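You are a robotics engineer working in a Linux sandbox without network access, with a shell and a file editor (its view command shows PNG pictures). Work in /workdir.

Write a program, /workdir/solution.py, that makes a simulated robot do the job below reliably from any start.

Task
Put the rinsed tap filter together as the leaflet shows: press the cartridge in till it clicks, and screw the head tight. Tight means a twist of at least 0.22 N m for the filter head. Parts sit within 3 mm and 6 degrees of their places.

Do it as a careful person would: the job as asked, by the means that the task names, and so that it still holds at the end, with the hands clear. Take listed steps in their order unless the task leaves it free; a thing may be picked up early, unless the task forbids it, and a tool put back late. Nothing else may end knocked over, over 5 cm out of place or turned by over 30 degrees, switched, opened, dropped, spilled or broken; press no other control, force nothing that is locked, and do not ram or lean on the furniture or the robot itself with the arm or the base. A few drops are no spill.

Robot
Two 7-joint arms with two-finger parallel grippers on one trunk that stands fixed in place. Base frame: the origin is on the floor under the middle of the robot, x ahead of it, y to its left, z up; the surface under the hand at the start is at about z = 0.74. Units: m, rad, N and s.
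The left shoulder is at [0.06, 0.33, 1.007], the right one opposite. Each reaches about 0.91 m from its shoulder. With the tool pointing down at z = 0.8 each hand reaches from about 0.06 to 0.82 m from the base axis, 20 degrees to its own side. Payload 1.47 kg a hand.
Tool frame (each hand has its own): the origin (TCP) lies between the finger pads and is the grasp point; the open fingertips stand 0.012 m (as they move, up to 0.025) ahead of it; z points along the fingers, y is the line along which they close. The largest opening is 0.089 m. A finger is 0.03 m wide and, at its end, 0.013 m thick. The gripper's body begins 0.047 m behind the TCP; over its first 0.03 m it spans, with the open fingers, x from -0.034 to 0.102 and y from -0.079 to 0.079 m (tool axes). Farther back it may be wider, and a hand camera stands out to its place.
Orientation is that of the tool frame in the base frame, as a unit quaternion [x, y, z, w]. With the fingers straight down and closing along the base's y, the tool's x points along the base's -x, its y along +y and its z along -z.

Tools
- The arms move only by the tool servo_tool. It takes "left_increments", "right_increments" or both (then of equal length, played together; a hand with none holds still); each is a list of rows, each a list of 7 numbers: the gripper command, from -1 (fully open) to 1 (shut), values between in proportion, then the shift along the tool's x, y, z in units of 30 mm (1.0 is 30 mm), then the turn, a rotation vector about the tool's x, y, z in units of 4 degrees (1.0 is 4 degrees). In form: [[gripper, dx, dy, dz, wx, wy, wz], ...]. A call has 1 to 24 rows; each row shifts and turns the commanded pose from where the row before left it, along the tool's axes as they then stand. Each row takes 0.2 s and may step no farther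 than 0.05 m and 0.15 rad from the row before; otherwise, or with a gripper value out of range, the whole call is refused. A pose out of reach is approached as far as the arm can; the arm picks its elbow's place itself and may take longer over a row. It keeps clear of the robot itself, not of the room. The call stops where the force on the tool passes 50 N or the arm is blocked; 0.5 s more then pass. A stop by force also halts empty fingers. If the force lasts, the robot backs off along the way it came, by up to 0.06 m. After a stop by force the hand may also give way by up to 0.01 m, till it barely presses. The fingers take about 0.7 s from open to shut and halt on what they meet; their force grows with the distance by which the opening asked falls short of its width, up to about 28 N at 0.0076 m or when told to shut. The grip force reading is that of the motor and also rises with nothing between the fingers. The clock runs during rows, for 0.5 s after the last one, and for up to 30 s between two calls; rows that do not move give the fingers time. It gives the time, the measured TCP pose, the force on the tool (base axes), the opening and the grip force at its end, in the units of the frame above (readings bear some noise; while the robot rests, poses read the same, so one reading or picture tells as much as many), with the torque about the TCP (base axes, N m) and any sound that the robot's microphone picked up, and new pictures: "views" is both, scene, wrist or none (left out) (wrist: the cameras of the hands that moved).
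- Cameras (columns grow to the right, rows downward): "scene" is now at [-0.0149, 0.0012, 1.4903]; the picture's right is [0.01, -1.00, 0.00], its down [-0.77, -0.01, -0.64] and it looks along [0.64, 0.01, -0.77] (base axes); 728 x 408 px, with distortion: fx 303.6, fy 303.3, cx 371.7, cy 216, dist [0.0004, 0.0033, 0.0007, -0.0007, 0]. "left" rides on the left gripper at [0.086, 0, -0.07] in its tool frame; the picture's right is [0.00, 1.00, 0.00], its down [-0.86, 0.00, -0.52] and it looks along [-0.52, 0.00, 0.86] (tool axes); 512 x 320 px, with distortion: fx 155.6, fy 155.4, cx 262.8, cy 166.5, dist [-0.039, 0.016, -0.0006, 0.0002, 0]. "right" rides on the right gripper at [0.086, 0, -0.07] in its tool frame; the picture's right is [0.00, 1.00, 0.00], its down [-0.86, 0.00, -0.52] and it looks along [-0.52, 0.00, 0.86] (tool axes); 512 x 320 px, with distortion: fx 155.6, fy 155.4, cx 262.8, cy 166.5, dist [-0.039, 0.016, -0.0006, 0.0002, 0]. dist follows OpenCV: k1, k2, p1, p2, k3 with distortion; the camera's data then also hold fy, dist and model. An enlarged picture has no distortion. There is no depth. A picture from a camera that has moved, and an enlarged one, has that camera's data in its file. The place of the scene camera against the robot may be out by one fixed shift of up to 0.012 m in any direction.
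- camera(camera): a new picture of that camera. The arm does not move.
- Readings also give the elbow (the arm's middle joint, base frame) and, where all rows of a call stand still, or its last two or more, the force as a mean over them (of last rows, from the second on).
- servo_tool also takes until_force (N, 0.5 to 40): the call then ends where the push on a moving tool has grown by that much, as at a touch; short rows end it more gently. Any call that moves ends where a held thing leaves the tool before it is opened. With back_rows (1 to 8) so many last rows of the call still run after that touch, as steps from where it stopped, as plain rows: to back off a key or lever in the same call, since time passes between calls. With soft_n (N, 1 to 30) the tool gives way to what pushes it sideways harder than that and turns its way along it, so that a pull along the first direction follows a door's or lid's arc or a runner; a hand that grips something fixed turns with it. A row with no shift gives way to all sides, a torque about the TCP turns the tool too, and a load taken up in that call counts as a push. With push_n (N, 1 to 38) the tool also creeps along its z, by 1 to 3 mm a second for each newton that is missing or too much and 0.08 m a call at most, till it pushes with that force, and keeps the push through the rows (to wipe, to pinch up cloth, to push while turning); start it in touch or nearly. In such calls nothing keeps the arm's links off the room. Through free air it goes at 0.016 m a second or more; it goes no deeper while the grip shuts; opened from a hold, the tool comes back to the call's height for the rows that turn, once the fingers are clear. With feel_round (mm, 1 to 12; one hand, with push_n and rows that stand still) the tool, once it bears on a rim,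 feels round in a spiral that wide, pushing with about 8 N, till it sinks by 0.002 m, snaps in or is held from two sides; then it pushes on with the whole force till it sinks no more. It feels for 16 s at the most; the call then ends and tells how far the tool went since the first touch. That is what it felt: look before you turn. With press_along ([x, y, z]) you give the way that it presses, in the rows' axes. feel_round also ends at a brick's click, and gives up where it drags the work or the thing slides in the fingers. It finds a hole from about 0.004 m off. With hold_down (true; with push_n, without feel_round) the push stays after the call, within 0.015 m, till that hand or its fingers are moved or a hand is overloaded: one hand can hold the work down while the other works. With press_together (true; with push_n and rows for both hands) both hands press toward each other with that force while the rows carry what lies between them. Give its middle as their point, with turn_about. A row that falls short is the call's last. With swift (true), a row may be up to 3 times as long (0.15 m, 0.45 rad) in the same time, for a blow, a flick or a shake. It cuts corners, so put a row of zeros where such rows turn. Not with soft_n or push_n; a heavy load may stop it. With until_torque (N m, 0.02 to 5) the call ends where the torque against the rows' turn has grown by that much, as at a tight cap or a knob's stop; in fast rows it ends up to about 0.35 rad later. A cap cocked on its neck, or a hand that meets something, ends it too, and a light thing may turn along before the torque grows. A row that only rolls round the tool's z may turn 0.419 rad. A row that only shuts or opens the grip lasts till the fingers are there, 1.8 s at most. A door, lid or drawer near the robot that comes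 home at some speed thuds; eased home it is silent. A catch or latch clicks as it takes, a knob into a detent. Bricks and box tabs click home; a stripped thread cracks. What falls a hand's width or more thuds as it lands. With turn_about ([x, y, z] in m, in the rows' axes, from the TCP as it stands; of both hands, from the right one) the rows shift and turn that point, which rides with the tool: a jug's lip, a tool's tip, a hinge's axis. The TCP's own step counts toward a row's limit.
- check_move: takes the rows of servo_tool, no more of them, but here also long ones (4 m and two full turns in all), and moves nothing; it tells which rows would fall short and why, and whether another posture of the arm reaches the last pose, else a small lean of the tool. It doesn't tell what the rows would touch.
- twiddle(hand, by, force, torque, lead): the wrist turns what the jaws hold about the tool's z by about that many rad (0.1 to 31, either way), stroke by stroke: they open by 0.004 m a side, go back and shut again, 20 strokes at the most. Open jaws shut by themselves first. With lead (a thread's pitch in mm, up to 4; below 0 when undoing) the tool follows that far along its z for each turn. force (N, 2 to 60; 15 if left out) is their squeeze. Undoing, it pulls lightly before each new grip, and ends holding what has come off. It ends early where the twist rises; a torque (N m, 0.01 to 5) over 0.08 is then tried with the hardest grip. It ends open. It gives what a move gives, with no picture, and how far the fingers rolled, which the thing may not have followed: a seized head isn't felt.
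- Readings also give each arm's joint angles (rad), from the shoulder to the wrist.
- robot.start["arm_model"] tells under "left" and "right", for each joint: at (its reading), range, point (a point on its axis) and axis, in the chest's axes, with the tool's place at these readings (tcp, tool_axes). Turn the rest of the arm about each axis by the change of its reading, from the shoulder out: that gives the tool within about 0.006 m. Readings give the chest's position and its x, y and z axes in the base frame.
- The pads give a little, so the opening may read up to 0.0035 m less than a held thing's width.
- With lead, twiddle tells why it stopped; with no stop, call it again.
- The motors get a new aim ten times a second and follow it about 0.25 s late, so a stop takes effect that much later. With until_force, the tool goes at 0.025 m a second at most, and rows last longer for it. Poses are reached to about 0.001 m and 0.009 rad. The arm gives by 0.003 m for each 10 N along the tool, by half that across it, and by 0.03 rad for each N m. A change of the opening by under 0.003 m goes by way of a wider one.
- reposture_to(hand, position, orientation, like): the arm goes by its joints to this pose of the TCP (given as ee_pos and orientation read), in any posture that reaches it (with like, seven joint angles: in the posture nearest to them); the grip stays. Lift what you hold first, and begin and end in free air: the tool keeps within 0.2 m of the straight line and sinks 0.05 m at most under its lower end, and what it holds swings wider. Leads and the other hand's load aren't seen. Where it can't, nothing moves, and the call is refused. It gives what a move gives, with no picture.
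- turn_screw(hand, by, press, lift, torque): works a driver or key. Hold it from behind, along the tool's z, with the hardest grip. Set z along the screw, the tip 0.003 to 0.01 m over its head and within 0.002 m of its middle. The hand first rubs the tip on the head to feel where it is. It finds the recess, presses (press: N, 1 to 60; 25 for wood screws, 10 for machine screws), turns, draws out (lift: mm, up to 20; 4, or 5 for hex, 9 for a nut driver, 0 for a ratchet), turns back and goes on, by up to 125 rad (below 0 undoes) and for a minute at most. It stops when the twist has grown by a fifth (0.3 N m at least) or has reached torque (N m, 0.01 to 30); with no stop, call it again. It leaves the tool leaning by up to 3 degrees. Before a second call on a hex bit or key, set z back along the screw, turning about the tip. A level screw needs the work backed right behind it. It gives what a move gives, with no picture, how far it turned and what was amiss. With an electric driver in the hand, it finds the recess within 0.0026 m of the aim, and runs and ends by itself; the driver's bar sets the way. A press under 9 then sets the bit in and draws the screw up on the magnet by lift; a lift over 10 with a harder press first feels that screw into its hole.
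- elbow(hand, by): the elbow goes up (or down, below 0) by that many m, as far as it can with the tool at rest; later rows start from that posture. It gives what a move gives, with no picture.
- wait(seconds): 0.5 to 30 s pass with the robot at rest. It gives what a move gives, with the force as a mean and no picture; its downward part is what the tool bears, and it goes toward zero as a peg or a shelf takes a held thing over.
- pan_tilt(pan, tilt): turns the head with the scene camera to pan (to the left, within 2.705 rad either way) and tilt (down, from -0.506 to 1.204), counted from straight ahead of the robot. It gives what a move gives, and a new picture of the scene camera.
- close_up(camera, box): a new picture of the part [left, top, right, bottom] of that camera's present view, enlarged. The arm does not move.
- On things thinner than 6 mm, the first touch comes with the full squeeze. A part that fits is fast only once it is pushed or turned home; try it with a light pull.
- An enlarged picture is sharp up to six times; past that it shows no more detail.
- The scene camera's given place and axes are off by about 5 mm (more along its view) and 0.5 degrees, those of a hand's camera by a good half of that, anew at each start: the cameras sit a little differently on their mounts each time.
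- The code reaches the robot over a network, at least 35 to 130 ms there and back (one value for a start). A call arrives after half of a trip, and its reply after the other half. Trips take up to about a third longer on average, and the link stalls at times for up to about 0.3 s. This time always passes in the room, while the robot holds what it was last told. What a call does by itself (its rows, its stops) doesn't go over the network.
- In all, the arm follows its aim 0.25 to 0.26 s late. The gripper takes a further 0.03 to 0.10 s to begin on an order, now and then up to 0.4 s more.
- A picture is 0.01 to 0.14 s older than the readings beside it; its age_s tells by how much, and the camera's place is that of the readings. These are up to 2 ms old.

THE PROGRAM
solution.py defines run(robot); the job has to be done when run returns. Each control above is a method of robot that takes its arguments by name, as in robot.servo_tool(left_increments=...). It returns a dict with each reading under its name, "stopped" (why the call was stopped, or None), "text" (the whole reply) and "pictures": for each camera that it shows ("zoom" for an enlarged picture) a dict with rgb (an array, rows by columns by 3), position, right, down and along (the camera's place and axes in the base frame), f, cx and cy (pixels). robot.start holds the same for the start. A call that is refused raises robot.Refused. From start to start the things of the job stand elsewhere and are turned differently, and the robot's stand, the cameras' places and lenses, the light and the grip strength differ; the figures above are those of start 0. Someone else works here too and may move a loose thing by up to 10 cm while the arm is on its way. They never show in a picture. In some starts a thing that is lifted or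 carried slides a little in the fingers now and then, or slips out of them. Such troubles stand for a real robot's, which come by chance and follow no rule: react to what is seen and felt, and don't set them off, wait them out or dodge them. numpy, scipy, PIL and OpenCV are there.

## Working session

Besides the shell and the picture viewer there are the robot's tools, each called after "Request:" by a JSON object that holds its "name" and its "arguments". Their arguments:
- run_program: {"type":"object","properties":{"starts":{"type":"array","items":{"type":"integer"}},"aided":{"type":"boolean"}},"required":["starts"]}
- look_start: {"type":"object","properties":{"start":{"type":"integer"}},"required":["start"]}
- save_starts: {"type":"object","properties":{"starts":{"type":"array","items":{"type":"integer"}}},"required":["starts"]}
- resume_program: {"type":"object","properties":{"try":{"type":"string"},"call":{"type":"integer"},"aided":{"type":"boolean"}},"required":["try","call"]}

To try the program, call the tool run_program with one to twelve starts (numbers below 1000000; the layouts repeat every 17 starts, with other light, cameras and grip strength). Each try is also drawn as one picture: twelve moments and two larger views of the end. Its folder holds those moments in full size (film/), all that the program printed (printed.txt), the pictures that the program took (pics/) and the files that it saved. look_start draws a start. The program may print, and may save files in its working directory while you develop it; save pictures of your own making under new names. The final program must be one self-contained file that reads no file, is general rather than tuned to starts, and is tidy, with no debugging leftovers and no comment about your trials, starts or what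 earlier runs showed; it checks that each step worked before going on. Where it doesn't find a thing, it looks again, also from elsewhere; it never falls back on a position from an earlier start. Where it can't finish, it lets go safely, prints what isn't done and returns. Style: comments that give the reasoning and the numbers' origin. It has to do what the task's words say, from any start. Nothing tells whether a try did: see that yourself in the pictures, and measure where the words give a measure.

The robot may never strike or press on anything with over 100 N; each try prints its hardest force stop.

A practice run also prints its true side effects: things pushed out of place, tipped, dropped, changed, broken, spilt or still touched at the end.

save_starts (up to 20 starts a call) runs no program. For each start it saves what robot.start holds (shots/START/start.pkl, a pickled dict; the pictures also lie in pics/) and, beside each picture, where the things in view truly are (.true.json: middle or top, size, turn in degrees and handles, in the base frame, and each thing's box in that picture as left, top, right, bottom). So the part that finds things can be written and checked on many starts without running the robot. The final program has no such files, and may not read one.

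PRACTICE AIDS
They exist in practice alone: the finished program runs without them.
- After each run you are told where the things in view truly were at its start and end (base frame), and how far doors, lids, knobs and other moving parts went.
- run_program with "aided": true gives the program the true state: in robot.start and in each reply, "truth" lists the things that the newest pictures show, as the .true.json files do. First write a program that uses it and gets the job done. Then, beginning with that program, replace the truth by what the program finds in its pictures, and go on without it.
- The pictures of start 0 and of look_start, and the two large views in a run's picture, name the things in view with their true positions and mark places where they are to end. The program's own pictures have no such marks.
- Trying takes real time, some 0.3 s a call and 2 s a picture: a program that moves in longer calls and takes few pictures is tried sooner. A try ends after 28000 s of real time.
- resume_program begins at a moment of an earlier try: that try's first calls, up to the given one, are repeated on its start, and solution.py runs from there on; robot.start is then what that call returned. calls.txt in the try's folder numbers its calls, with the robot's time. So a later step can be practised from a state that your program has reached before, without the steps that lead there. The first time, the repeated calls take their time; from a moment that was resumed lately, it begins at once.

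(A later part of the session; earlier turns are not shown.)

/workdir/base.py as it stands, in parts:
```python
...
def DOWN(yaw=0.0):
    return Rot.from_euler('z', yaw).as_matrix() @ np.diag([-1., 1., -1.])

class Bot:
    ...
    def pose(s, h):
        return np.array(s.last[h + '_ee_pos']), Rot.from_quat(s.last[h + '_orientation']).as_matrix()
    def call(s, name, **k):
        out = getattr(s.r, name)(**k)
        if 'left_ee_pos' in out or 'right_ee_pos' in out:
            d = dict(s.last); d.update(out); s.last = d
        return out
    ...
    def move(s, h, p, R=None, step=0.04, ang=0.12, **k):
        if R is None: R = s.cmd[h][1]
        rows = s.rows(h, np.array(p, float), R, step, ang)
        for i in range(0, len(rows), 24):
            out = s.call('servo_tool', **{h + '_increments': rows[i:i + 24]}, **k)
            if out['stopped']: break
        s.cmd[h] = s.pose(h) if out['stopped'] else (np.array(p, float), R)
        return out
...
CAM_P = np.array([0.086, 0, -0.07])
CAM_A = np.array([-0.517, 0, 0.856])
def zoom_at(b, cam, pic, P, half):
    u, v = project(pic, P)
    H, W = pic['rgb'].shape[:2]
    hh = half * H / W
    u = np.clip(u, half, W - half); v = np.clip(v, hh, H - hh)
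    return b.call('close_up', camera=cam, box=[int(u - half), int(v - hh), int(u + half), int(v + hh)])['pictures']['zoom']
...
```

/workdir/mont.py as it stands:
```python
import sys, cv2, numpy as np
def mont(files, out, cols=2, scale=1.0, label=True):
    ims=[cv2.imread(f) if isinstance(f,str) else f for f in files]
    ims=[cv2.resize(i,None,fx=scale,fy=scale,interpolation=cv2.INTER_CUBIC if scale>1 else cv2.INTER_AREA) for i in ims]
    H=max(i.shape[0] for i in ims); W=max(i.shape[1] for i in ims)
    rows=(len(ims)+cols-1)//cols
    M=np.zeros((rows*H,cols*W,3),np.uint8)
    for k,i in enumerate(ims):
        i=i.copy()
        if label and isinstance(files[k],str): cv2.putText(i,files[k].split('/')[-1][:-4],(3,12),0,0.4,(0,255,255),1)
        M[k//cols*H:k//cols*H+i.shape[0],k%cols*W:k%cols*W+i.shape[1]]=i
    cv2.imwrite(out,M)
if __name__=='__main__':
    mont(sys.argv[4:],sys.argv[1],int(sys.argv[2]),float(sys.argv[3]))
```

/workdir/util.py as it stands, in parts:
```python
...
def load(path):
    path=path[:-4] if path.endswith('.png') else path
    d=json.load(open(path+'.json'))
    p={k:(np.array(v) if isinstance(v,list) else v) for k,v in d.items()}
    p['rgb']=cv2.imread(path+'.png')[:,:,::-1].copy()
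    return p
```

```bash
mkdir -p /workdir/src; cd /workdir; cat > src/a_geometry.py <<'EOF'
import itertools
import math

import cv2
import numpy as np
from scipy.spatial.transform import Rotation

MM = 0.001
UP = np.array([0.0, 0.0, 1.0])


# ---------------------------------------------------------------- geometry

def unit(v):
    v = np.asarray(v, float)
    return v / np.linalg.norm(v, axis=-1, keepdims=True)


def rot(rotvec):
    return Rotation.from_rotvec(rotvec).as_matrix()


def rotvec(matrix):
    return Rotation.from_matrix(matrix).as_rotvec()


def angle(a, b):
    """Angle between two unit vectors, in degrees."""
    return math.degrees(math.acos(float(np.clip(np.dot(a, b), -1, 1))))


def swing(a, b):
    """The shortest rotation that takes the unit vector a to b."""
    across = np.cross(a, b)
    size = np.linalg.norm(across)
    return rot(across / size * math.atan2(size, np.dot(a, b))) if size > 1e-9 else np.eye(3)


def frame_of(axis, toward=None):
    """Axes (as columns) whose z is the given axis and whose x leans to 'toward'."""
    if toward is None or np.linalg.norm(np.cross(axis, toward)) < 1e-6:
        toward = np.eye(3)[np.argmin(np.abs(axis))]
    y = unit(np.cross(axis, toward))
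    return np.column_stack([np.cross(y, axis), y, axis])


def ramp(x, low, high):
    return np.clip((x - low) / (high - low), 0, 1)
EOF
cat > src/b_shapes.py <<'EOF'


# ---------------------------------------------------------------- the parts

class Shape:
    """A body of revolution. The outline runs round its half section, counter-clockwise:
    (radius, height over the foot, colour of the stretch that begins there), in mm."""

    def __init__(self, name, colour, outline, two_way=False):
        self.name, self.colour, self.two_way = name, colour, two_way
        self.corners = np.array([c[:2] for c in outline]) * MM
        self.next = np.roll(self.corners, -1, axis=0)
        self.colours = np.array([c[2] for c in outline] + ['air'])
        self.radius, self.length = self.corners.max(axis=0)
        run = unit(self.next - self.corners)
        self.normals = np.column_stack([run[:, 1], -run[:, 0]])

    def hit(self, eye, rays):
        """Distance and colour at which each unit ray first meets the shape (its own axes)."""
        # A stretch is the cone  n_r * r + n_z * z = k; squared, that is quadratic along a ray.
        n_r, n_z = self.normals.T
        k = (self.normals * self.corners).sum(axis=1) - n_z * eye[2]
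        dz = rays[:, 2:] * n_z
        a = n_r ** 2 * (rays[:, :2] ** 2).sum(axis=1, keepdims=True) - dz ** 2
        b = n_r ** 2 * (rays[:, :2] @ eye[:2])[:, None] + k * dz
        c = n_r ** 2 * (eye[:2] @ eye[:2]) - k ** 2
        flat = np.abs(n_r) < 1e-9
        run = self.next - self.corners
        best = np.full(a.shape, np.inf)
        with np.errstate(all='ignore'):
            root = np.where(flat, 0, np.sqrt(b * b - a * c))
            for t in ((-b - root) / a, (-b + root) / a):
                r = np.hypot(eye[0] + t * rays[:, :1], eye[1] + t * rays[:, 1:2]) - self.corners[:, 0]
                z = eye[2] + t * rays[:, 2:] - self.corners[:, 1]
                share = (r * run[:, 0] + z * run[:, 1]) / (run ** 2).sum(axis=1)
                met = (t > 0) & (share >= 0) & (share <= 1) & (np.abs(r * n_r + z * n_z) < 1e-6)
                best = np.where(met & (t < best), t, best)
        distance = best.min(axis=1)
        return distance, self.colours[np.where(np.isfinite(distance), best.argmin(axis=1), -1)]

    def contours(self, eye, spacing):
        """Points and tangents of the corner circles and side outlines that an eye in the x-z
        plane can see."""
        points, tangents = [], []
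        outward = unit(self.normals + np.roll(self.normals, 1, axis=0))
        lift = 0.03 * MM    # off the surface, so that a point does not hide itself
        for (r, z), end, normal, out in zip(self.corners, self.next, self.normals, outward):
            if r > 0:
                turn = np.linspace(0, 2 * np.pi, int(2 * np.pi * r / spacing) + 4, endpoint=False)
                cos, sin = np.cos(turn), np.sin(turn)
                r1, z1 = (r, z) + lift * out
                points.append(np.column_stack([r1 * cos, r1 * sin, z1 + 0 * cos]))
                tangents.append(np.column_stack([-sin, cos, 0 * cos]))
            if normal[0] > 0.1:
                cos = (r + normal[1] / normal[0] * (z - eye[2])) / max(eye[0], 1e-9)
                if abs(cos) < 1:
                    run = end - (r, z)
                    count = int(np.hypot(*run) / spacing) + 1
                    line = (r, z) + lift * normal + (np.arange(count)[:, None] + 0.5) / count * run
                    for sin in (math.sqrt(1 - cos ** 2), -math.sqrt(1 - cos ** 2)):
                        spread = np.array([[cos, sin, 0], [0, 0, 1]])
                        points.append(line @ spread)
                        tangents.append(np.tile(unit(run @ spread), (count, 1)))
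        points, tangents = np.vstack(points), np.vstack(tangents)
        reach = np.linalg.norm(points - eye, axis=1)
        seen = self.hit(eye, (points - eye) / reach[:, None])[0] > reach
        return points[seen], tangents[seen]


# Outlines as measured in close-ups. 'mixed' surfaces (the sleeve's ribs and gauze, the bowl's
# hexagon, dark bores) have no colour to rely on.
BOWL = Shape('bowl', 'white', [
    (0, 0, 'mixed'), (31, 0, 'mixed'), (31, 12, 'mixed'), (27, 12.1, 'mixed'), (27, 18, 'white'),
    (27, 50, 'white'), (24, 50, 'white'), (24, 64, 'white'), (20.5, 64, 'white'), (20.5, 6, 'white'),
    (0, 6, 'white')])
CARTRIDGE = Shape('cartridge', 'orange', [
    (0, 10, 'mixed'), (6.5, 10, 'mixed'), (6.5, 0, 'blue'), (15, 0, 'blue'), (15, 10, 'orange'), (15, 66, 'blue'),
    (15, 70, 'blue'), (10, 75, 'blue'), (6.5, 75, 'blue'), (6.5, 83, 'blue'), (0, 83, 'mixed')])
SLEEVE = Shape('sleeve', 'green', [
    (16, 0, 'green'), (19.3, 0, 'green'), (19.3, 8, 'green'), (18, 8, 'mixed'), (18, 32, 'green'),
    (19.3, 32, 'green'), (19.3, 40, 'green'), (18, 40, 'mixed'), (18, 64, 'green'), (19.3, 64, 'green'),
    (19.3, 72, 'green'), (16, 72, 'green'), (16, 64, 'mixed'), (16, 8, 'green')], two_way=True)
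RING = Shape('ring', 'red', [
    (24.5, 0, 'red'), (28.3, 0, 'red'), (28.3, 4, 'red'), (24.5, 4, 'red')], two_way=True)
HEAD = Shape('head', 'blue', [
    (24, 0, 'blue'), (28.4, 0, 'blue'), (28.4, 38, 'blue'), (27, 42, 'blue'), (23, 44, 'blue'), (12.5, 44, 'black'),
    (12.5, 56, 'black'), (8, 56, 'black'), (8, 44, 'mixed'), (0, 44, 'mixed'), (0, 40, 'blue'), (24, 40, 'blue')])


class Body:
    """A shape at a place: the middle of its foot, and its axis from foot to top."""

    def __init__(self, shape, foot, axis=UP):
        self.shape, self.foot, self.axis = shape, np.array(foot, float), unit(axis)

    def at(self, height):
        return self.foot + height * self.axis

    @property
    def middle(self):
        return self.at(self.shape.length / 2)

    @property
    def lowest(self):
        r, z = self.shape.corners.T
        return self.foot[2] + np.min(z * self.axis[2] - r * np.hypot(*self.axis[:2]))

    def moved(self, turn, shift):
        return Body(self.shape, turn @ self.foot + shift, turn @ self.axis)

    def reversed(self):
        return Body(self.shape, self.at(self.shape.length), -self.axis)

    def hit(self, eye, rays):
        axes = frame_of(self.axis)
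        return self.shape.hit((eye - self.foot) @ axes, rays @ axes)
EOF
cat > src/c_vision.py <<'EOF'


# ---------------------------------------------------------------- pictures

class View:
    """A picture with its camera. 'tint' is the colour of the grey plate in that camera."""

    def __init__(self, picture, tint=(1, 1, 1)):
        self.rgb = picture['rgb'].astype(np.float32) / np.float32(tint)
        self.size = np.array(self.rgb.shape[1::-1])
        self.eye = np.array(picture['position'], float)
        self.axes = Rotation.from_matrix(
            np.column_stack([picture['right'], picture['down'], picture['along']])).as_matrix()
        self.focal = np.array([picture['f'], picture.get('fy', picture['f'])])
        self.centre = np.array([picture['cx'], picture['cy']])
        self.dist = picture.get('dist')
        self.blockers = []      # things that may stand between this camera and a part
        self._scores = {}

    def correct(self, error):
        """Moves the camera by a mounting error (shift, turn) given in its own axes."""
        self.eye = self.eye + self.axes @ error[:3]
        self.axes = self.axes @ rot(error[3:])
        return self

    def depth(self, points):
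        return (points - self.eye) @ self.axes[:, 2]

    def pixel(self, points, error=None):
        local = (points - self.eye) @ self.axes
        if error is not None:
            local = (local - error[:3]) @ rot(error[3:])
        xy = local[..., :2] / np.maximum(local[..., 2:], 1e-3)
        if self.dist is not None:
            k1, k2, p1, p2, k3 = self.dist
            x, y = xy[..., 0], xy[..., 1]
            r2 = x * x + y * y
            gain = 1 + r2 * (k1 + r2 * (k2 + r2 * k3))
            xy = np.stack([x * gain + 2 * p1 * x * y + p2 * (r2 + 2 * x * x),
                           y * gain + 2 * p2 * x * y + p1 * (r2 + 2 * y * y)], axis=-1)
        return self.centre + self.focal * xy

    def rays(self, pixels):
        xy = (pixels - self.centre) / self.focal
        if self.dist is not None:
            xy = cv2.undistortPoints(xy.reshape(-1, 1, 2), np.eye(3), np.array(self.dist)).reshape(-1, 2)
        return unit(np.column_stack([xy, np.ones(len(xy))]) @ self.axes.T)

    def inside(self, pixels, margin=0):
        return np.all((pixels >= margin) & (pixels <= self.size - 1 - margin), axis=-1)

    def score(self, colour):
        """How much each pixel looks like the colour, 0 to 1."""
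        if colour not in self._scores:
            # Logs of colour ratios do not depend on shading; the offset calms dark pixels.
            red, green, blue = np.moveaxis(np.log(cv2.GaussianBlur(self.rgb, (0, 0), 0.7) + 8), -1, 0)
            warm, cool, light = red - green, blue - green, (red + green + blue) / 3
            if colour == 'blue':
                score = ramp(cool, 0.15, 0.4)
            elif colour == 'green':
                score = ramp(np.minimum(-warm, -cool), 0.1, 0.35)
            elif colour == 'red':
                score = ramp(warm, 0.35, 0.7) * ramp(cool, -0.6, -0.4)
            elif colour == 'orange':
                score = ramp(np.minimum(1.4 * warm, -cool), 0.12, 0.28) * ramp(-warm, -0.65, -0.45)
            else:
                neutral = ramp(-np.hypot(warm, cool), -0.24, -0.14)
                usual = np.median(light)
                score = neutral * (ramp(light - usual, 0.05, 0.3) if colour == 'white'
                                   else ramp(usual - light, 0.25, 0.5))
            self._scores[colour] = score.astype(np.float32)
        return self._scores[colour]

    def blocked(self, points):
        reach = np.linalg.norm(points - self.eye, axis=1)
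        rays = (points - self.eye) / reach[:, None]
        hidden = np.zeros(len(points), bool)
        for thing in self.blockers:
            hidden |= thing.hit(self.eye, rays)[0] < reach - 0.7 * MM
        return hidden


def sample(image, pixels):
    """Bilinear look-up at an array of pixel places of any shape."""
    flat = pixels.reshape(-1, 2).astype(np.float32)
    padded = np.resize(flat, (len(flat) // 1024 + 1, 1024, 2))
    values = cv2.remap(image, padded, None, cv2.INTER_LINEAR, borderMode=cv2.BORDER_REPLICATE)
    return values.reshape(-1, *image.shape[2:])[:len(flat)].reshape(*pixels.shape[:-1], *image.shape[2:])


class Edges:
    """The colour edges that a body should show in a view, paired with the edges that are there."""

    def __init__(self, view, body, search):
        axes = frame_of(body.axis, view.eye - body.foot)
        eye = (view.eye - body.foot) @ axes
        self.view = view
        self.scale = max(view.depth(body.middle), 0.03) / view.focal[0]     # metres a pixel
        local, tangents = body.shape.contours(eye, max(1.5 * MM, 2 * self.scale))
        points = body.foot + local @ axes.T
        pixels = view.pixel(points)
        along = unit(view.pixel(points + 0.1 * MM * tangents @ axes.T) - pixels + 1e-9)
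        normals = np.column_stack([-along[:, 1], along[:, 0]])

        # Keep the contours that have a sure colour on one side and another on the far side,
        # with the normal pointing away from the sure colour.
        step = max(0.8, 0.6 * MM / self.scale)
        sides = [body.shape.hit(eye, view.rays(pixels + s * step * normals) @ axes)[1] for s in (-1, 1)]
        vague = ('air', 'mixed', 'black')
        swap = np.isin(sides[0], vague)
        colours = np.where(swap, sides[1], sides[0])
        normals[swap] *= -1
        keep = (sides[0] != sides[1]) & ~np.isin(colours, vague) & view.inside(pixels, 4)
        if body.shape is BOWL:
            keep &= (sides[0] == 'air') | (sides[1] == 'air')
        for s in (-1.5, 1.5):
            keep &= ~view.blocked(points + s * MM * normals @ view.axes[:, :2].T)
        points, pixels, normals, colours = points[keep], pixels[keep], normals[keep], colours[keep]
        self.sure = ((sides[0] != 'mixed') & (sides[1] != 'mixed'))[keep]

        # Along each normal, take the nearest place where that colour ends.
        span = int(np.clip(search / self.scale, 3, 60))
        width = 3 if self.scale < 0.6 * MM else 2
        offsets = np.arange(-span - width, span + width + 1)
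        lines = pixels[:, None] + offsets[:, None] * normals[:, None]
        profile = np.zeros(lines.shape[:2])
        for colour in np.unique(colours):
            profile[colours == colour] = sample(view.score(colour), lines[colours == colour])
        total = np.cumsum(np.pad(profile, ((0, 0), (1, 0))), axis=1)
        at = np.arange(width, len(offsets) - width)
        drop = (total[:, at] - total[:, at - width] - total[:, at + width + 1] + total[:, at + 1]) / width
        best = np.argmax(np.minimum(drop, 0.9) * (1 - 0.35 * np.abs(offsets[at]) / span), axis=1)
        self.found = drop[np.arange(len(best)), best] > 0.45
        spots = pixels + offsets[at][best, None] * normals

        # To a fraction of a pixel: where the colour is halfway between that of the two sides.
        fine = np.arange(-width - 1, width + 1.1, 0.5)
        for _ in range(2):
            rgb = sample(view.rgb, spots[:, None] + fine[:, None] * normals[:, None])
            near, far = rgb[:, :2].mean(axis=1), rgb[:, -2:].mean(axis=1)
            change = np.abs(np.einsum('nkc,nc->nk', np.diff(rgb, axis=1), near - far)) ** 2 + 1e-6
            middle = change @ (fine[1:] + fine[:-1]) / 2 / change.sum(axis=1)
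            spots = spots + middle[:, None] * normals
        self.points, self.spots, self.normals = points, spots, normals

    def misses(self, points=None, error=None):
        """How far each model edge is from the edge found, in pixels."""
        pixels = self.view.pixel(self.points if points is None else points, error)
        return ((pixels - self.spots) * self.normals).sum(axis=1)


def fit(body, views, searches=(6, 3, 1.5, 1), trust=(20 * MM, 0.5), mount=False):
    """Moves the body until its edges lie on those in the views. 'searches' are the distances (mm)
    searched in successive rounds, 'trust' the spread allowed to the given place and axis. With
    'mount', the cameras' common mounting error is fitted too, and the views are corrected by it.
    Returns the body, the share of its edges that were found in place, and that error."""
    first, error = body, np.zeros(6)
    # The hand cameras sit within about 3 mm and 0.3 degrees of their given places.
    spread = np.concatenate([np.full(3, trust[0]), np.full(2, trust[1])] + [np.full(3, 3 * MM), np.full(3, 0.006)] * mount)
    for search in searches:
        edges = [Edges(view, body, search * MM) for view in views]
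        found = np.concatenate([e.found for e in edges])
        if found.sum() < 12:
            return body, 0.0, error
        tolerance = np.concatenate([np.full(len(e.found), max(0.5, 0.2 * search * MM / e.scale)) for e in edges])
        pivot, across = body.middle, frame_of(body.axis)[:, :2]

        def misses(x):
            turn = rot(across @ x[3:5])
            return np.concatenate([e.misses((e.points - pivot) @ turn.T + pivot + x[:3], x[5:] if mount else None)
                                   for e in edges])

        drift = np.concatenate([pivot - first.middle, np.cross(first.axis, body.axis) @ across, error[:6 * mount]])
        x = np.zeros(len(spread))
        slope = np.column_stack([(misses(1e-5 * unit_step) - misses(x)) / 1e-5 for unit_step in np.eye(len(x))])
        for round_ in range(6):
            miss = misses(x)
            # Cauchy weights; neighbouring edges err alike, so ten count as one against the prior.
            weight = found / (1 + (miss / (tolerance * max(1, 3 - round_))) ** 2) / tolerance ** 2 / 10
            x = x - np.linalg.solve(slope.T @ (slope * weight[:, None]) + np.diag(spread ** -2.0),
                                    slope.T @ (weight * miss) + (x + drift) / spread ** 2)
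        turn = rot(across @ x[3:5])
        body = body.moved(turn, pivot + x[:3] - turn @ pivot)
        if mount:
            error = error + x[5:]
            for view in views:
                view.correct(x[5:])
    limit = np.concatenate([np.full(len(e.found), max(1.0, 0.5 * MM / e.scale)) for e in edges])
    sure = np.concatenate([e.sure for e in edges])
    if mount:
        x[5:] = 0
    good = found & (np.abs(misses(x)) < limit)
    return body, good[sure].sum() / max(sure.sum(), 20), error
EOF
cat > dev.py <<'EOF'
import pickle, glob
exec(''.join(open(f).read() for f in sorted(glob.glob('/workdir/src/[a-c]_*.py'))))
NAMES={'filter cartridge':'CARTRIDGE','mesh sleeve':'SLEEVE','filter head':'HEAD','sealing ring':'RING','filter bowl':'BOWL'}
def true_body(t):
    sh=globals()[NAMES[t['name']]]
    ax=UP
    if t['tilt']>60:
        y=np.radians(t['yaw']+90); ax=np.array([np.cos(y),np.sin(y),0])
    return Body(sh,np.array(t['centre'])-ax*sh.length/2,ax)
def draw(view,body,search=1.5,zoom=2):
    e=Edges(view,body,search*MM)
    im=cv2.resize(np.clip(view.rgb,0,255).astype(np.uint8)[:,:,::-1],None,fx=zoom,fy=zoom,interpolation=cv2.INTER_CUBIC).copy()
    P=view.pixel(e.points); m=e.misses()
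    for p,s,f,mm in zip(P,e.spots,e.found,m):
        c=(0,0,255) if not f else ((0,255,0) if abs(mm)<max(1,0.5*MM/e.scale) else (0,255,255))
        cv2.circle(im,tuple(np.round((p+.5)*zoom-.5).astype(int)),1,c,-1)
    return im
def tint_of(pic,bowl):
    v=View(pic); g=np.mgrid[-0.1:0.1:0.01,-0.17:0.17:0.01].reshape(2,-1).T
    px=v.pixel(np.c_[g+bowl[:2],np.full(len(g),0.75)]); px=px[v.inside(px)]
    c=sample(v.rgb,px); c=np.median(c/c[:,1:2],axis=0); return c
def load_run(s):
    D=pickle.load(open(f'/workdir/runs/012_start{s}/data.pkl','rb'))
    b=np.array(D['T']['filter bowl']['centre'])
    D['tint']={d['cam']:tint_of(d['pic'],b) for d in D['data'] if d['what']=='all'}
    return D
EOF
cat > t1.py <<'EOF'
from dev import *
from mont import mont
np.set_printoptions(precision=2,suppress=True,linewidth=160)
ims=[]
for s in (0,1,2,3,6,8,14):
    D=load_run(s)
    for cam in ('right','left'):
        if cam not in D['tint']: continue
        vs=[View(d['pic'],D['tint'][cam]) for d in D['data'] if d['cam']==cam and d['what']=='bowl']
        b0=true_body(D['T']['filter bowl'])
        b,q,err=fit(b0,vs,(8,6,4,3,1.5,1,1),trust=(20*MM,0.001),mount=True)
        e=[Edges(v,b,1*MM) for v in vs]
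        print(s,cam,(b.foot-b0.foot)*1000,round(q,2),err*1000,[round(float(np.std(x.misses()[x.found])),2) for x in e])
        if s==0 and cam=='right': ims+=[draw(v,b,zoom=1.4) for v in vs]
mont(ims,'pics/a.png',2)
EOF
time python3 t1.py
```

```text
0 right [ 0.31  0.42 -1.54] 0.93 [-0.78 -0.7   3.7   2.38 -2.4  -2.53] [0.51, 0.81, 0.83, 0.9, 1.15, 1.04]
0 left [-0.19 -0.96 -3.36] 0.88 [-0.81  0.91 -0.61 -3.34  3.17 -3.44] [0.57, 1.09, 1.01, 1.02, 0.96, 0.9]
1 right [-0.47  0.71 -1.77] 0.95 [-2.24  3.75 -0.11 -3.49 -0.87  0.77] [0.55, 0.82, 0.81, 0.8, 0.73, 0.73]
2 right [ 0.9   0.07 -2.35] 0.94 [ 0.76  1.32  5.93 -0.35 -0.56  6.17] [0.73, 0.79, 0.89, 0.87, 0.89, 0.86]
2 left [-1.1  -0.14 -2.65] 0.92 [ 0.11 -1.14  2.55 -6.03  4.09 -3.83] [0.59, 1.04, 0.98, 0.99, 1.13, 0.89]
3 right [-0.57 -0.84 -7.77] 0.74 [ 4.3  -2.17  0.94 -7.47 -6.12  4.86] [0.55, 0.98, 3.12, 0.97, 2.22, 0.92]
3 left [ 0.71  0.47 -2.57] 0.95 [ 0.57  0.34 -1.   -5.67  2.7  -4.4 ] [0.49, 0.83, 0.82, 0.93, 0.77, 0.86]
6 right [-0.27 -0.6  -1.67] 0.85 [ 1.22  0.93 -2.22 -8.44 -3.44  2.78] [0.7, 1.05, 1.31, 0.95, 1.37, 0.88]
6 left [-0.17  0.94 -1.95] 0.89 [-2.31 -1.22 -2.48 -2.73 -2.95 -6.16] [0.54, 0.77, 0.86, 1.29, 0.99, 0.86]
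8 right [-0.55  0.43 -1.61] 0.85 [ 1.27 -1.56  1.02 -6.33 -9.58 -6.42] [0.54, 1.56, 0.91, 0.87, 0.82, 0.79]
8 left [ 0.24 -0.43 -1.05] 0.9 [ 0.79  1.73  1.63 -0.11  2.82 -3.47] [0.55, 1.01, 1.11, 1.13, 1.04, 0.91]
14 right [-0.71 -0.06 -2.24] 0.92 [-2.97  0.42 -5.   -2.03 -2.8   3.95] [0.62, 0.79, 0.93, 0.95, 1.17, 0.75]
14 left [ 0.13  0.92 -6.38] 0.84 [-0.63 -3.93 -0.79 -3.27  3.41  1.56] [0.58, 0.98, 0.83, 0.89, 2.27, 0.82]
real	0m18.049s
user	0m14.707s
sys	0m0.609s
```

View /workdir/pics/a.png

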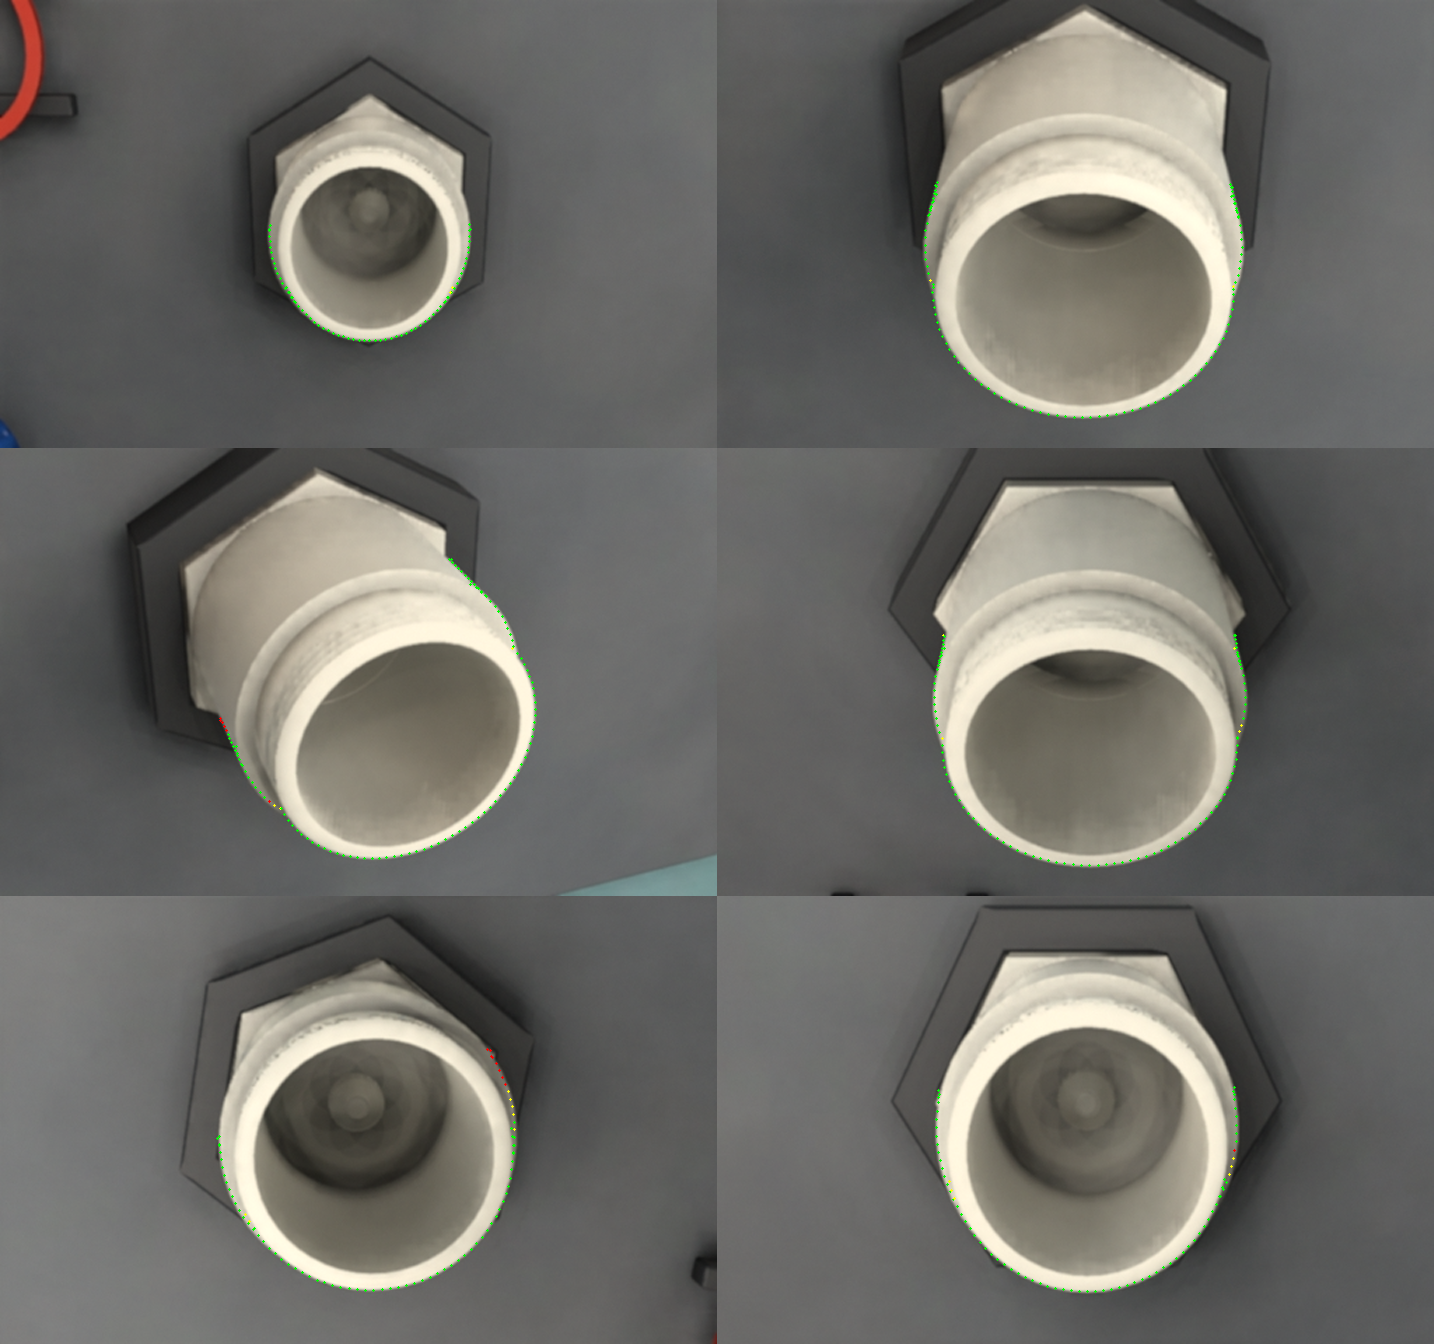

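```bash
cd /workdir; python3 - <<'EOF'
s=open('src/b_shapes.py').read()
s=s.replace("""(27, 18, 'white'),
    (27, 50, 'white'), (24, 50, 'white'), (24, 64, 'white'), (20.5, 64, 'white'), (20.5, 6, 'white'),
    (0, 6, 'white')])""","""(27, 18, 'bright'),
    (27, 50, 'bright'), (24, 50, 'bright'), (24, 64, 'bright'), (20.5, 64, 'shade'), (20.5, 6, 'shade'),
    (0, 6, 'shade')])""")
open('src/b_shapes.py','w').write(s)
s=open('src/c_vision.py').read()
s=s.replace("vague = ('air', 'mixed', 'black')","vague = ('air', 'mixed', 'black', 'shade')")
s=s.replace("keep &= (sides[0] == 'air') | (sides[1] == 'air')","keep &= (sides[0] != 'mixed') & (sides[1] != 'mixed')")
s=s.replace("""            else:
                neutral""","""            elif colour == 'bright':
                score = light / 0.3     # only its steps count
            else:
                neutral""")
open('src/c_vision.py','w').write(s)
EOF
cat > dims.py <<'EOF'
from dev import *
import dev
from scipy.optimize import least_squares
from scipy.sparse import lil_matrix
np.set_printoptions(precision=2,suppress=True,linewidth=160)
def rebuild(sh,corners):
    sh.__init__(sh.name,sh.colour,[(c[0]*1000,c[1]*1000,k) for c,k in zip(corners,sh.colours)],sh.two_way)
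def joint(shape,groups,params,mount,rounds=3):
    """groups: list of [views, body]; params: list of (name,[(corner,coord),..])"""
    for it in range(rounds):
        rows=[];rhs=[];n=len(params); per=11 if mount else 5
        A=[];B=[];W=[]
        N=n+per*len(groups); H=np.zeros((N,N)); g=np.zeros(N); allm=[]
        for gi,G in enumerate(groups):
            views,body=G
            body,q,_=fit(body,views,(2,1),trust=(20*MM,0.002 if mount else 0.5),mount=mount); G[1]=body
            across=frame_of(body.axis)[:,:2]
            for v in views:
                e=Edges(v,body,1.5*MM)
                if len(e.points)==0: continue
                d=e.points-body.foot; z=d@body.axis; rad=d-z[:,None]*body.axis; r=np.linalg.norm(rad,axis=1); rad/=r[:,None]
                run=shape.next-shape.corners; rel=np.stack([r,z],1)[:,None]-shape.corners
                sh=np.clip((rel*run).sum(2)/(run**2).sum(1),0,1); k=np.linalg.norm(rel-sh[...,None]*run,axis=2).argmin(1); sh=sh[np.arange(len(k)),k]
                m0=e.misses(); J=np.zeros((len(m0),N)); h=1e-5
                for pi,(nm,lst) in enumerate(params):
                    dc=np.zeros_like(shape.corners)
                    for c,co in lst: dc[c,co]=h
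                    dd=dc[k]*(1-sh[:,None])+np.roll(dc,-1,0)[k]*sh[:,None]
                    J[:,pi]=(e.misses(e.points+dd[:,:1]*rad+dd[:,1:]*body.axis)-m0)/h
                for j in range(per):
                    x=np.zeros(11); x[j]=h
                    J[:,n+per*gi+j]=(e.misses((e.points-body.middle)@rot(across@x[3:5]).T+body.middle+x[:3],x[5:])-m0)/h
                w=e.found/(1+(m0/1.0)**2)
                H+=J.T@(J*w[:,None]); g+=J.T@(w*m0); allm.append(m0[e.found])
            if mount:
                for j,s in zip(range(3,11),[1e-3,1e-3]+[3e-3]*3+[6e-3]*3): H[n+per*gi+j,n+per*gi+j]+=1/s**2
        H+=np.eye(N)*1e2
        for pi in range(n): H[pi,pi]+=1/0.002**2
        x=-np.linalg.solve(H,g); sd=np.sqrt(np.diag(np.linalg.inv(H)))
        C=shape.corners.copy()
        for pi,(nm,lst) in enumerate(params):
            for c,co in lst: C[c,co]+=x[pi]
        rebuild(shape,C)
        m=np.concatenate(allm)
        print(shape.name,'mad',round(float(np.median(np.abs(m))),3),{nm:f'{C[lst[0]]*1000:.2f}+-{sd[pi]*1000:.2f}' for pi,(nm,lst) in enumerate(params)})
if __name__=='__main__':
    groups=[];keys=[]
    for s in (0,1,2,3,6,8,14):
        D=load_run(s)
        for cam in ('right','left'):
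            if cam not in D['tint']: continue
            vs=[View(d['pic'],D['tint'][cam]) for d in D['data'] if d['cam']==cam and d['what']=='bowl']
            b0=true_body(D['T']['filter bowl'])
            b,q,err=fit(b0,vs,(8,6,4,3,1.5),trust=(5*MM,0.001),mount=True)
            groups.append([vs,b]); keys.append((s,cam,b0))
    joint(BOWL,groups,[('rb',[(3,0),(4,0),(5,0)]),('zs',[(5,1),(6,1)]),('rn',[(6,0),(7,0)]),('ri',[(8,0),(9,0)])],True,4)
    for (vs,b),(s,cam,b0) in zip(groups,keys):
        print(s,cam,(b.at(0.064)-b0.at(0.064))*1000,[round(float(np.median(np.abs(x.misses()[x.found]))),2) for x in [Edges(v,b,1*MM) for v in vs]])
EOF
time python3 dims.py
```

```text
bowl mad 0.736 {'rb': '27.05+-0.01', 'zs': '49.81+-0.06', 'rn': '23.60+-0.01', 'ri': '20.43+-0.01'}
bowl mad 0.469 {'rb': '27.06+-0.01', 'zs': '49.73+-0.05', 'rn': '23.41+-0.01', 'ri': '20.40+-0.01'}
bowl mad 0.366 {'rb': '27.06+-0.01', 'zs': '49.72+-0.05', 'rn': '23.33+-0.01', 'ri': '20.40+-0.00'}
bowl mad 0.339 {'rb': '27.06+-0.01', 'zs': '49.73+-0.05', 'rn': '23.30+-0.01', 'ri': '20.40+-0.00'}
0 right [ 0.27  0.35 -0.36] [0.26, 0.26, 0.28, 0.36, 0.16, 0.14]
0 left [-0.25 -0.96 -2.18] [0.13, 0.66, 0.54, 0.6, 0.25, 0.1]
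1 right [-0.52  0.64 -0.55] [0.16, 0.53, 0.27, 0.29, 0.13, 0.23]
2 right [ 0.85  0.06 -1.39] [0.24, 0.36, 0.59, 0.54, 0.16, 0.26]
2 left [-1.11 -0.14 -1.72] [0.24, 0.51, 0.47, 0.71, 0.29, 0.28]
3 right [-0.5  -0.77 -3.49] [0.25, 0.45, 3.57, 0.57, 0.2, 0.15]
3 left [ 0.68  0.45 -1.53] [0.18, 0.47, 0.46, 0.32, 0.27, 0.13]
6 right [-0.28 -0.77 -0.42] [0.12, 0.62, 0.7, 0.86, 0.34, 0.13]
6 left [-0.21  0.86 -0.8 ] [0.23, 0.36, 0.29, 0.75, 0.24, 0.17]
8 right [-0.71  0.44 -0.88] [0.14, 1.59, 0.58, 0.7, 0.2, 0.15]
8 left [ 0.17 -0.5  -0.25] [0.25, 1.3, 0.65, 0.51, 0.31, 0.21]
14 right [-0.72 -0.17 -1.12] [0.11, 0.48, 0.57, 0.37, 0.24, 0.2]
14 left [ 0.67  1.02 -2.88] [0.19, 2.19, 0.55, 0.63, 0.91, 0.47]
real	0m40.975s
user	0m41.832s
sys	0m0.721s
```

```bash
cd /workdir; sed -i "s/(27, 50, 'bright'), (24, 50, 'bright'), (24, 64, 'bright'), (20.5, 64, 'shade'), (20.5, 6, 'shade')/(27, 50, 'bright'), (23.3, 50, 'bright'), (23.3, 64, 'bright'), (20.4, 64, 'shade'), (20.4, 6, 'shade')/" src/b_shapes.py
cat > probe10.py <<'EOF'
import pickle
def run(robot):
    b = Bot(robot); r = np.radians
    T = {t['name']: t for t in robot.start['truth']}
    b.move('left', [0.33, 0.36, 1.05]); b.move('right', [0.33, -0.36, 1.05])
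    data = []
    bowl = np.array(T['filter bowl']['centre'])
    lens = {h: robot.start['pictures'][h] for h in ('left', 'right')}
    def shot(h, P, half, what):
        p, R = b.pose(h)
        pic = dict(lens[h]); pic['position'] = p + R @ CAM_P
        pic['right'] = R[:, 1]; pic['along'] = R @ CAM_A; pic['down'] = np.cross(pic['along'], pic['right'])
        z = zoom_at(b, h, pic, P, half)
        data.append(dict(cam=h, what=what, pic=z, tool=(p, R), q=b.last[h + '_joint angles'], elbow=b.last[h + '_elbow']))
    def view(h, P, R, dist, along, what, half=50):
        al = np.array(along) / np.linalg.norm(along)
        o = b.move(h, P - R @ (CAM_P + dist * al), R)
        if 'out of reach' in o['text']: print(h, what, o['text']); b.cmd[h] = b.pose(h)
        shot(h, P, half, 'early')
        b.call('wait', seconds=1.0)
        shot(h, P, half, what)
    for h, sg in (('right', -1),):
        P = bowl + [0, 0, 0.01]
        view(h, P, DOWN(0), 0.32, [-0.2, 0, 1], 'bowl')
        data.append(dict(cam=h, what='all', pic=b.call('camera', camera=h)['pictures'][h]))
        view(h, P, DOWN(0), 0.20, CAM_A, 'bowl')
        view(h, P, DOWN(r(30 * sg)) @ Rot.from_euler('x', r(20 * sg)).as_matrix(), 0.21, CAM_A, 'bowl')
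        view(h, P, DOWN(r(30 * sg)) @ Rot.from_euler('x', r(-20 * sg)).as_matrix(), 0.21, CAM_A, 'bowl')
        view(h, P, DOWN(r(90 * sg)), 0.20, CAM_A, 'bowl')
        view(h, P, Rot.from_euler('y', r(-20)).as_matrix() @ DOWN(r(170 * sg)), 0.21, CAM_A, 'bowl')
        view(h, P, DOWN(r(179 * sg)), 0.21, CAM_A, 'bowl')
        view(h, P, DOWN(r(90 * sg)), 0.22, [-0.2, 0, 1], 'bowl')
        view(h, P, DOWN(r(45 * sg)), 0.22, [-0.3, 0.4, 1], 'bowl')
        view(h, P, DOWN(r(45 * sg)), 0.22, [-0.3, -0.4, 1], 'bowl')
        view(h, P, DOWN(0), 0.20, CAM_A, 'bowl')
    pickle.dump(dict(T=T, data=data, start=robot.start), open('data.pkl', 'wb'))
EOF
cat base.py probe10.py > solution.py
```

```text
(no output)
```

Request:
{"name": "run_program", "arguments": {"starts": [3,13,7], "aided": true}}

```text
start 3: the program ran to its end; ended at 48 s after 47 calls; force stops 0; side effects: none; picture: runs/013_start3/film.png
truly, at the start (base frame, m): mesh sleeve middle [0.462, 0.182, 0.786], turned 161.0 degrees; sealing ring middle [0.51, -0.08, 0.76], turned -90.0 degrees; filter cartridge middle [0.661, 0.01, 0.791], turned 138.0 degrees; filter head middle [0.416, -0.039, 0.768], turned -60.0 degrees; filter bowl middle [0.555, 0.04, 0.782], turned -90.0 degrees; steel plate middle [0.555, 0.04, 0.751], turned -90.0 degrees
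truly, at the end (base frame, m): mesh sleeve middle [0.462, 0.182, 0.786], turned 161.0 degrees; sealing ring middle [0.51, -0.08, 0.76], turned -90.0 degrees; filter cartridge middle [0.661, 0.01, 0.791], turned 138.0 degrees; filter head middle [0.416, -0.039, 0.768], turned -60.0 degrees; filter bowl middle [0.555, 0.04, 0.782], turned -90.0 degrees; steel plate middle [0.555, 0.04, 0.751], turned -90.0 degrees; tap filter leaflet middle [0.853, 0.15, 0.873], turned -93.0 degrees
right bowl time: 18.8
left_ee_pos: [0.3299, 0.3598, 1.0499]
left_orientation: [0.0, 1.0, 0.0, 0.0]
left_force: [0.1, 0.1, -0.1]
left_moment: [-0.01, 0.0, 0.0]
left_opening: 0.0887
left_grip_force: 0.1
left_joint angles: [0.522, -0.815, -0.422, 2.402, -0.304, 1.511, -2.899]
left_elbow: [-0.0872, 0.4379, 1.242]
right_ee_pos: [0.551, 0.0776, 0.8957]
right_orientation: [0.257, 0.956, -0.139, -0.037]
right_force: [0.4, 0.4, 0.7]
right_moment: [0.02, -0.01, -0.02]
right_opening: 0.089
right_grip_force: 0.0
right_joint angles: [0.873, 1.208, -0.735, 0.412, 0.548, 1.88, -2.039]
right_elbow: [0.2715, -0.1284, 1.0766]
right hand out of reach, approached as far as the arm can: row 6 (row 6: the arm is stretched; short by 0.008 m and 0.052 rad)
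right joints allow a turn about the tool's z of: [5.061, -1.047]
chest position: [-0.0001, 0.0, 1.0071]
chest axes: [[1.0, 0.0, 0.0], [0.0, 1.0, 0.0], [0.0, 0.0, 1.0]]
head pan, tilt: [0.218, 0.965]

start 13: the program ran to its end; ended at 51 s after 47 calls; force stops 0; side effects: none; picture: runs/013_start13/film.png
truly, at the start (base frame, m): mesh sleeve middle [0.495, 0.23, 0.759], turned 178.0 degrees; sealing ring middle [0.51, -0.13, 0.76], turned -90.0 degrees; filter cartridge middle [0.642, -0.043, 0.791], turned -84.0 degrees; filter head middle [0.448, 0.039, 0.778], turned 31.0 degrees; filter bowl middle [0.555, -0.01, 0.782], turned -90.0 degrees; steel plate middle [0.555, -0.01, 0.751], turned -90.0 degrees
truly, at the end (base frame, m): mesh sleeve middle [0.495, 0.23, 0.759], turned 178.0 degrees; sealing ring middle [0.51, -0.13, 0.76], turned -90.0 degrees; filter cartridge middle [0.642, -0.043, 0.791], turned -84.0 degrees; filter head middle [0.448, 0.039, 0.778], turned 31.0 degrees; filter bowl middle [0.555, -0.01, 0.782], turned -90.0 degrees; steel plate middle [0.555, -0.01, 0.751], turned -90.0 degrees; tap filter leaflet middle [0.893, -0.008, 0.873], turned -93.0 degrees

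start 7: the program ran to its end; ended at 47 s after 47 calls; force stops 0; side effects: none; picture: runs/013_start7/film.png
truly, at the start (base frame, m): mesh sleeve middle [0.42, -0.106, 0.776], turned -42.0 degrees; sealing ring middle [0.51, -0.18, 0.76], turned -90.0 degrees; filter cartridge middle [0.651, -0.057, 0.791], turned 34.0 degrees; filter head middle [0.488, 0.044, 0.778], turned 68.0 degrees; filter bowl middle [0.555, -0.06, 0.782], turned -90.0 degrees; steel plate middle [0.555, -0.06, 0.751], turned -90.0 degrees
truly, at the end (base frame, m): mesh sleeve middle [0.42, -0.106, 0.776], turned -42.0 degrees; sealing ring middle [0.51, -0.18, 0.76], turned -90.0 degrees; filter cartridge middle [0.651, -0.057, 0.791], turned 34.0 degrees; filter head middle [0.488, 0.044, 0.778], turned 68.0 degrees; filter bowl middle [0.555, -0.06, 0.782], turned -90.0 degrees; steel plate middle [0.555, -0.06, 0.751], turned -90.0 degrees; tap filter leaflet middle [0.854, -0.008, 0.873], turned -107.0 degrees
right bowl time: 17.6
left_ee_pos: [0.3307, 0.3574, 1.05]
left_orientation: [0.0, 1.0, 0.0, 0.0]
left_force: [-0.5, 0.1, -0.5]
left_moment: [0.04, 0.02, 0.02]
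left_opening: 0.0888
left_grip_force: 0.1
left_joint angles: [0.799, -0.92, -0.567, 2.384, -0.443, 1.592, -2.721]
left_elbow: [-0.0629, 0.4989, 1.2207]
right_ee_pos: [0.552, -0.0232, 0.8966]
right_orientation: [0.255, 0.956, -0.139, -0.04]
right_force: [-0.3, -0.5, 0.3]
right_moment: [0.04, 0.03, 0.01]
right_opening: 0.0887
right_grip_force: 0.1
right_joint angles: [3.061, -1.232, -1.62, 1.189, -1.215, 1.941, -1.503]
right_elbow: [0.3424, -0.2986, 1.1023]
right hand out of reach, approached as far as the arm can: row 6 (row 6: joint 1 at its end (1 is at the shoulder); short by 0.006 m and 0.052 rad)
right joints allow a turn about the tool's z of: [4.538, -1.571]
chest position: [0.0001, -0.0002, 1.007]
chest axes: [[1.0, 0.0, 0.0], [0.0, 1.0, 0.0001], [0.0, -0.0001, 1.0]]
head pan, tilt: [-0.089, 0.908]
```

```bash
cd /workdir; sed -i "s/def load_run(s):/def load_run(s,run='012'):/; s#runs/012_start{s}#runs/{run}_start{s}#" dev.py; cat > t2.py <<'EOF'
from dev import *
np.set_printoptions(precision=2,suppress=True,linewidth=160)
for s in (3,13,7):
    D=load_run(s,'013'); cam='right'
    vs=[View(d['pic'],D['tint'][cam]) for d in D['data'] if d['what']=='bowl']
    es=[View(d['pic'],D['tint'][cam]) for d in D['data'] if d['what']=='early']
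    b0=true_body(D['T']['filter bowl'])
    b,q,err=fit(b0,vs,(8,6,4,3,1.5,1,1),trust=(20*MM,0.001),mount=True)
    print(s,(b.foot-b0.foot)*1000,round(q,2),err*1000)
    for v,e in zip(vs,es):
        e.correct(err)
        b1=fit(b,[v],(2,1,1),trust=(20*MM,0.0001))[0]; b2=fit(b,[e],(2,1,1),trust=(20*MM,0.0001))[0]
        ray=unit(b.at(0.06)-v.eye); F=frame_of(ray,v.axes[:,0])
        print('   ',(b1.foot-b.foot)@F*1000,(b2.foot-b.foot)@F*1000, (v.eye-e.eye)*1000)
EOF
python3 t2.py
```

```text
3 [-1.02 -0.48 -0.65] 0.98 [ 2.69 -0.09 -4.95 -8.88  1.51  0.3 ]
    [0.02 0.07 0.93] [0.07 0.07 1.04] [ 0.   0.  -0.1]
    [-0.06 -0.06  0.24] [-0.1  -0.12  0.3 ] [-0.   0.1  0.2]
    [0.22 0.02 0.63] [0.19 0.13 0.65] [-0.01  0.2  -0.11]
    [0.13 0.06 0.41] [0.13 0.08 0.32] [-0. -0. -0.]
    [-0.11  0.17 -0.01] [0.22 0.18 0.39] [-0.2  -0.6   0.19]
    [ 0.01  0.01 -0.04] [-0.48  0.13  0.  ] [-0.09  0.51 -0.1 ]
    [-0.03  0.04  0.04] [-0.09  0.02  0.07] [-0.3  0.4  0.3]
    [ 0.23 -0.05  0.21] [ 0.21 -0.45  0.  ] [ 0.61 -0.3  -0.31]
    [-0.   -0.04  0.54] [-0.25 -0.24  0.64] [ 0.11  0.1  -0.  ]
    [-0.27  0.12  0.49] [-0.21  0.51  0.72] [ 0.19 -0.31  0.21]
    [-0.07 -0.09  0.42] [ 0.11 -0.09  0.25] [0.5  0.11 0.19]
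13 [-0.56 -0.96 -0.76] 0.98 [-1.17  2.57 -0.06 -3.3   1.12  7.52]
    [-0.04  0.07  1.13] [-0.11  0.11  0.91] [ 0.  -0.  -0.1]
    [ 0.08  0.1  -0.05] [ 0.    0.1  -0.07] [ 0.  -0.  -0.1]
    [0.04 0.2  0.09] [0.07 0.04 0.07] [ 0.1 -0.   0. ]
    [-0.11  0.15 -0.09] [-0.14  0.15 -0.21] [ 0.1 -0.   0.4]
    [-0.04 -0.15  0.13] [ 0.18  0.08 -0.33] [-0.2  0.1 -0.1]
    [-0.    0.01 -0.02] [-0.05  0.04  0.03] [0.1 0.  0. ]
    [0.07 0.03 0.44] [0.22 0.04 0.47] [-0.1 -0.2  0.2]
    [-0.03 -0.02 -0.07] [0.   0.1  0.15] [ 0.39 -0.2   0.1 ]
    [ 0.02 -0.01  0.29] [-0.02  0.08  0.38] [-0.01  0.3  -0.1 ]
    [-0.06 -0.03  0.57] [ 0.06 -0.1   0.59] [-0.4  0.2  0.8]
    [-0.02 -0.08  0.18] [-0.02 -0.08  0.19] [ 0.3 -0.   0. ]
7 [ 0.79 -1.11 -0.46] 0.97 [-1.02 -2.23  3.69  1.71 -6.95  2.95]
    [-0.16  0.15  0.69] [0.03 0.07 0.76] [ 0. -0. -0.]
    [-0.1  -0.1   0.45] [-0.1  -0.14  0.5 ] [-0.1 -0.1 -0. ]
    [ 0.01 -0.12  0.1 ] [-0.04 -0.11  0.05] [ 0.3 -0.1  0.1]
    [-0.07  0.03  0.14] [-0.18  0.25  0.22] [-0.59  0.59  0.3 ]
    [-0.1   0.01 -0.11] [-0.11 -0.03 -0.06] [-0.21  0.2  -0.  ]
    [-0.01  0.1   0.24] [-0.11  0.09  0.24] [0.09 0.21 0.3 ]
    [ 0.01 -0.01  0.22] [0.06 0.03 0.2 ] [-0.   0.1 -0.1]
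    [0.17 0.03 0.23] [ 0.07  0.08 -0.09] [ 0.3   0.19 -0.4 ]
    [ 0.31 -0.06 -0.01] [ 0.13 -0.03  0.07] [-0.    0.09  0.6 ]
    [-0.    0.07  0.02] [ 0.07 -0.68  0.16] [-0.19  0.2   0.09]
    [0.03 0.05 0.14] [-0.05  0.04  0.  ] [ 0.49  0.39 -0.  ]
```

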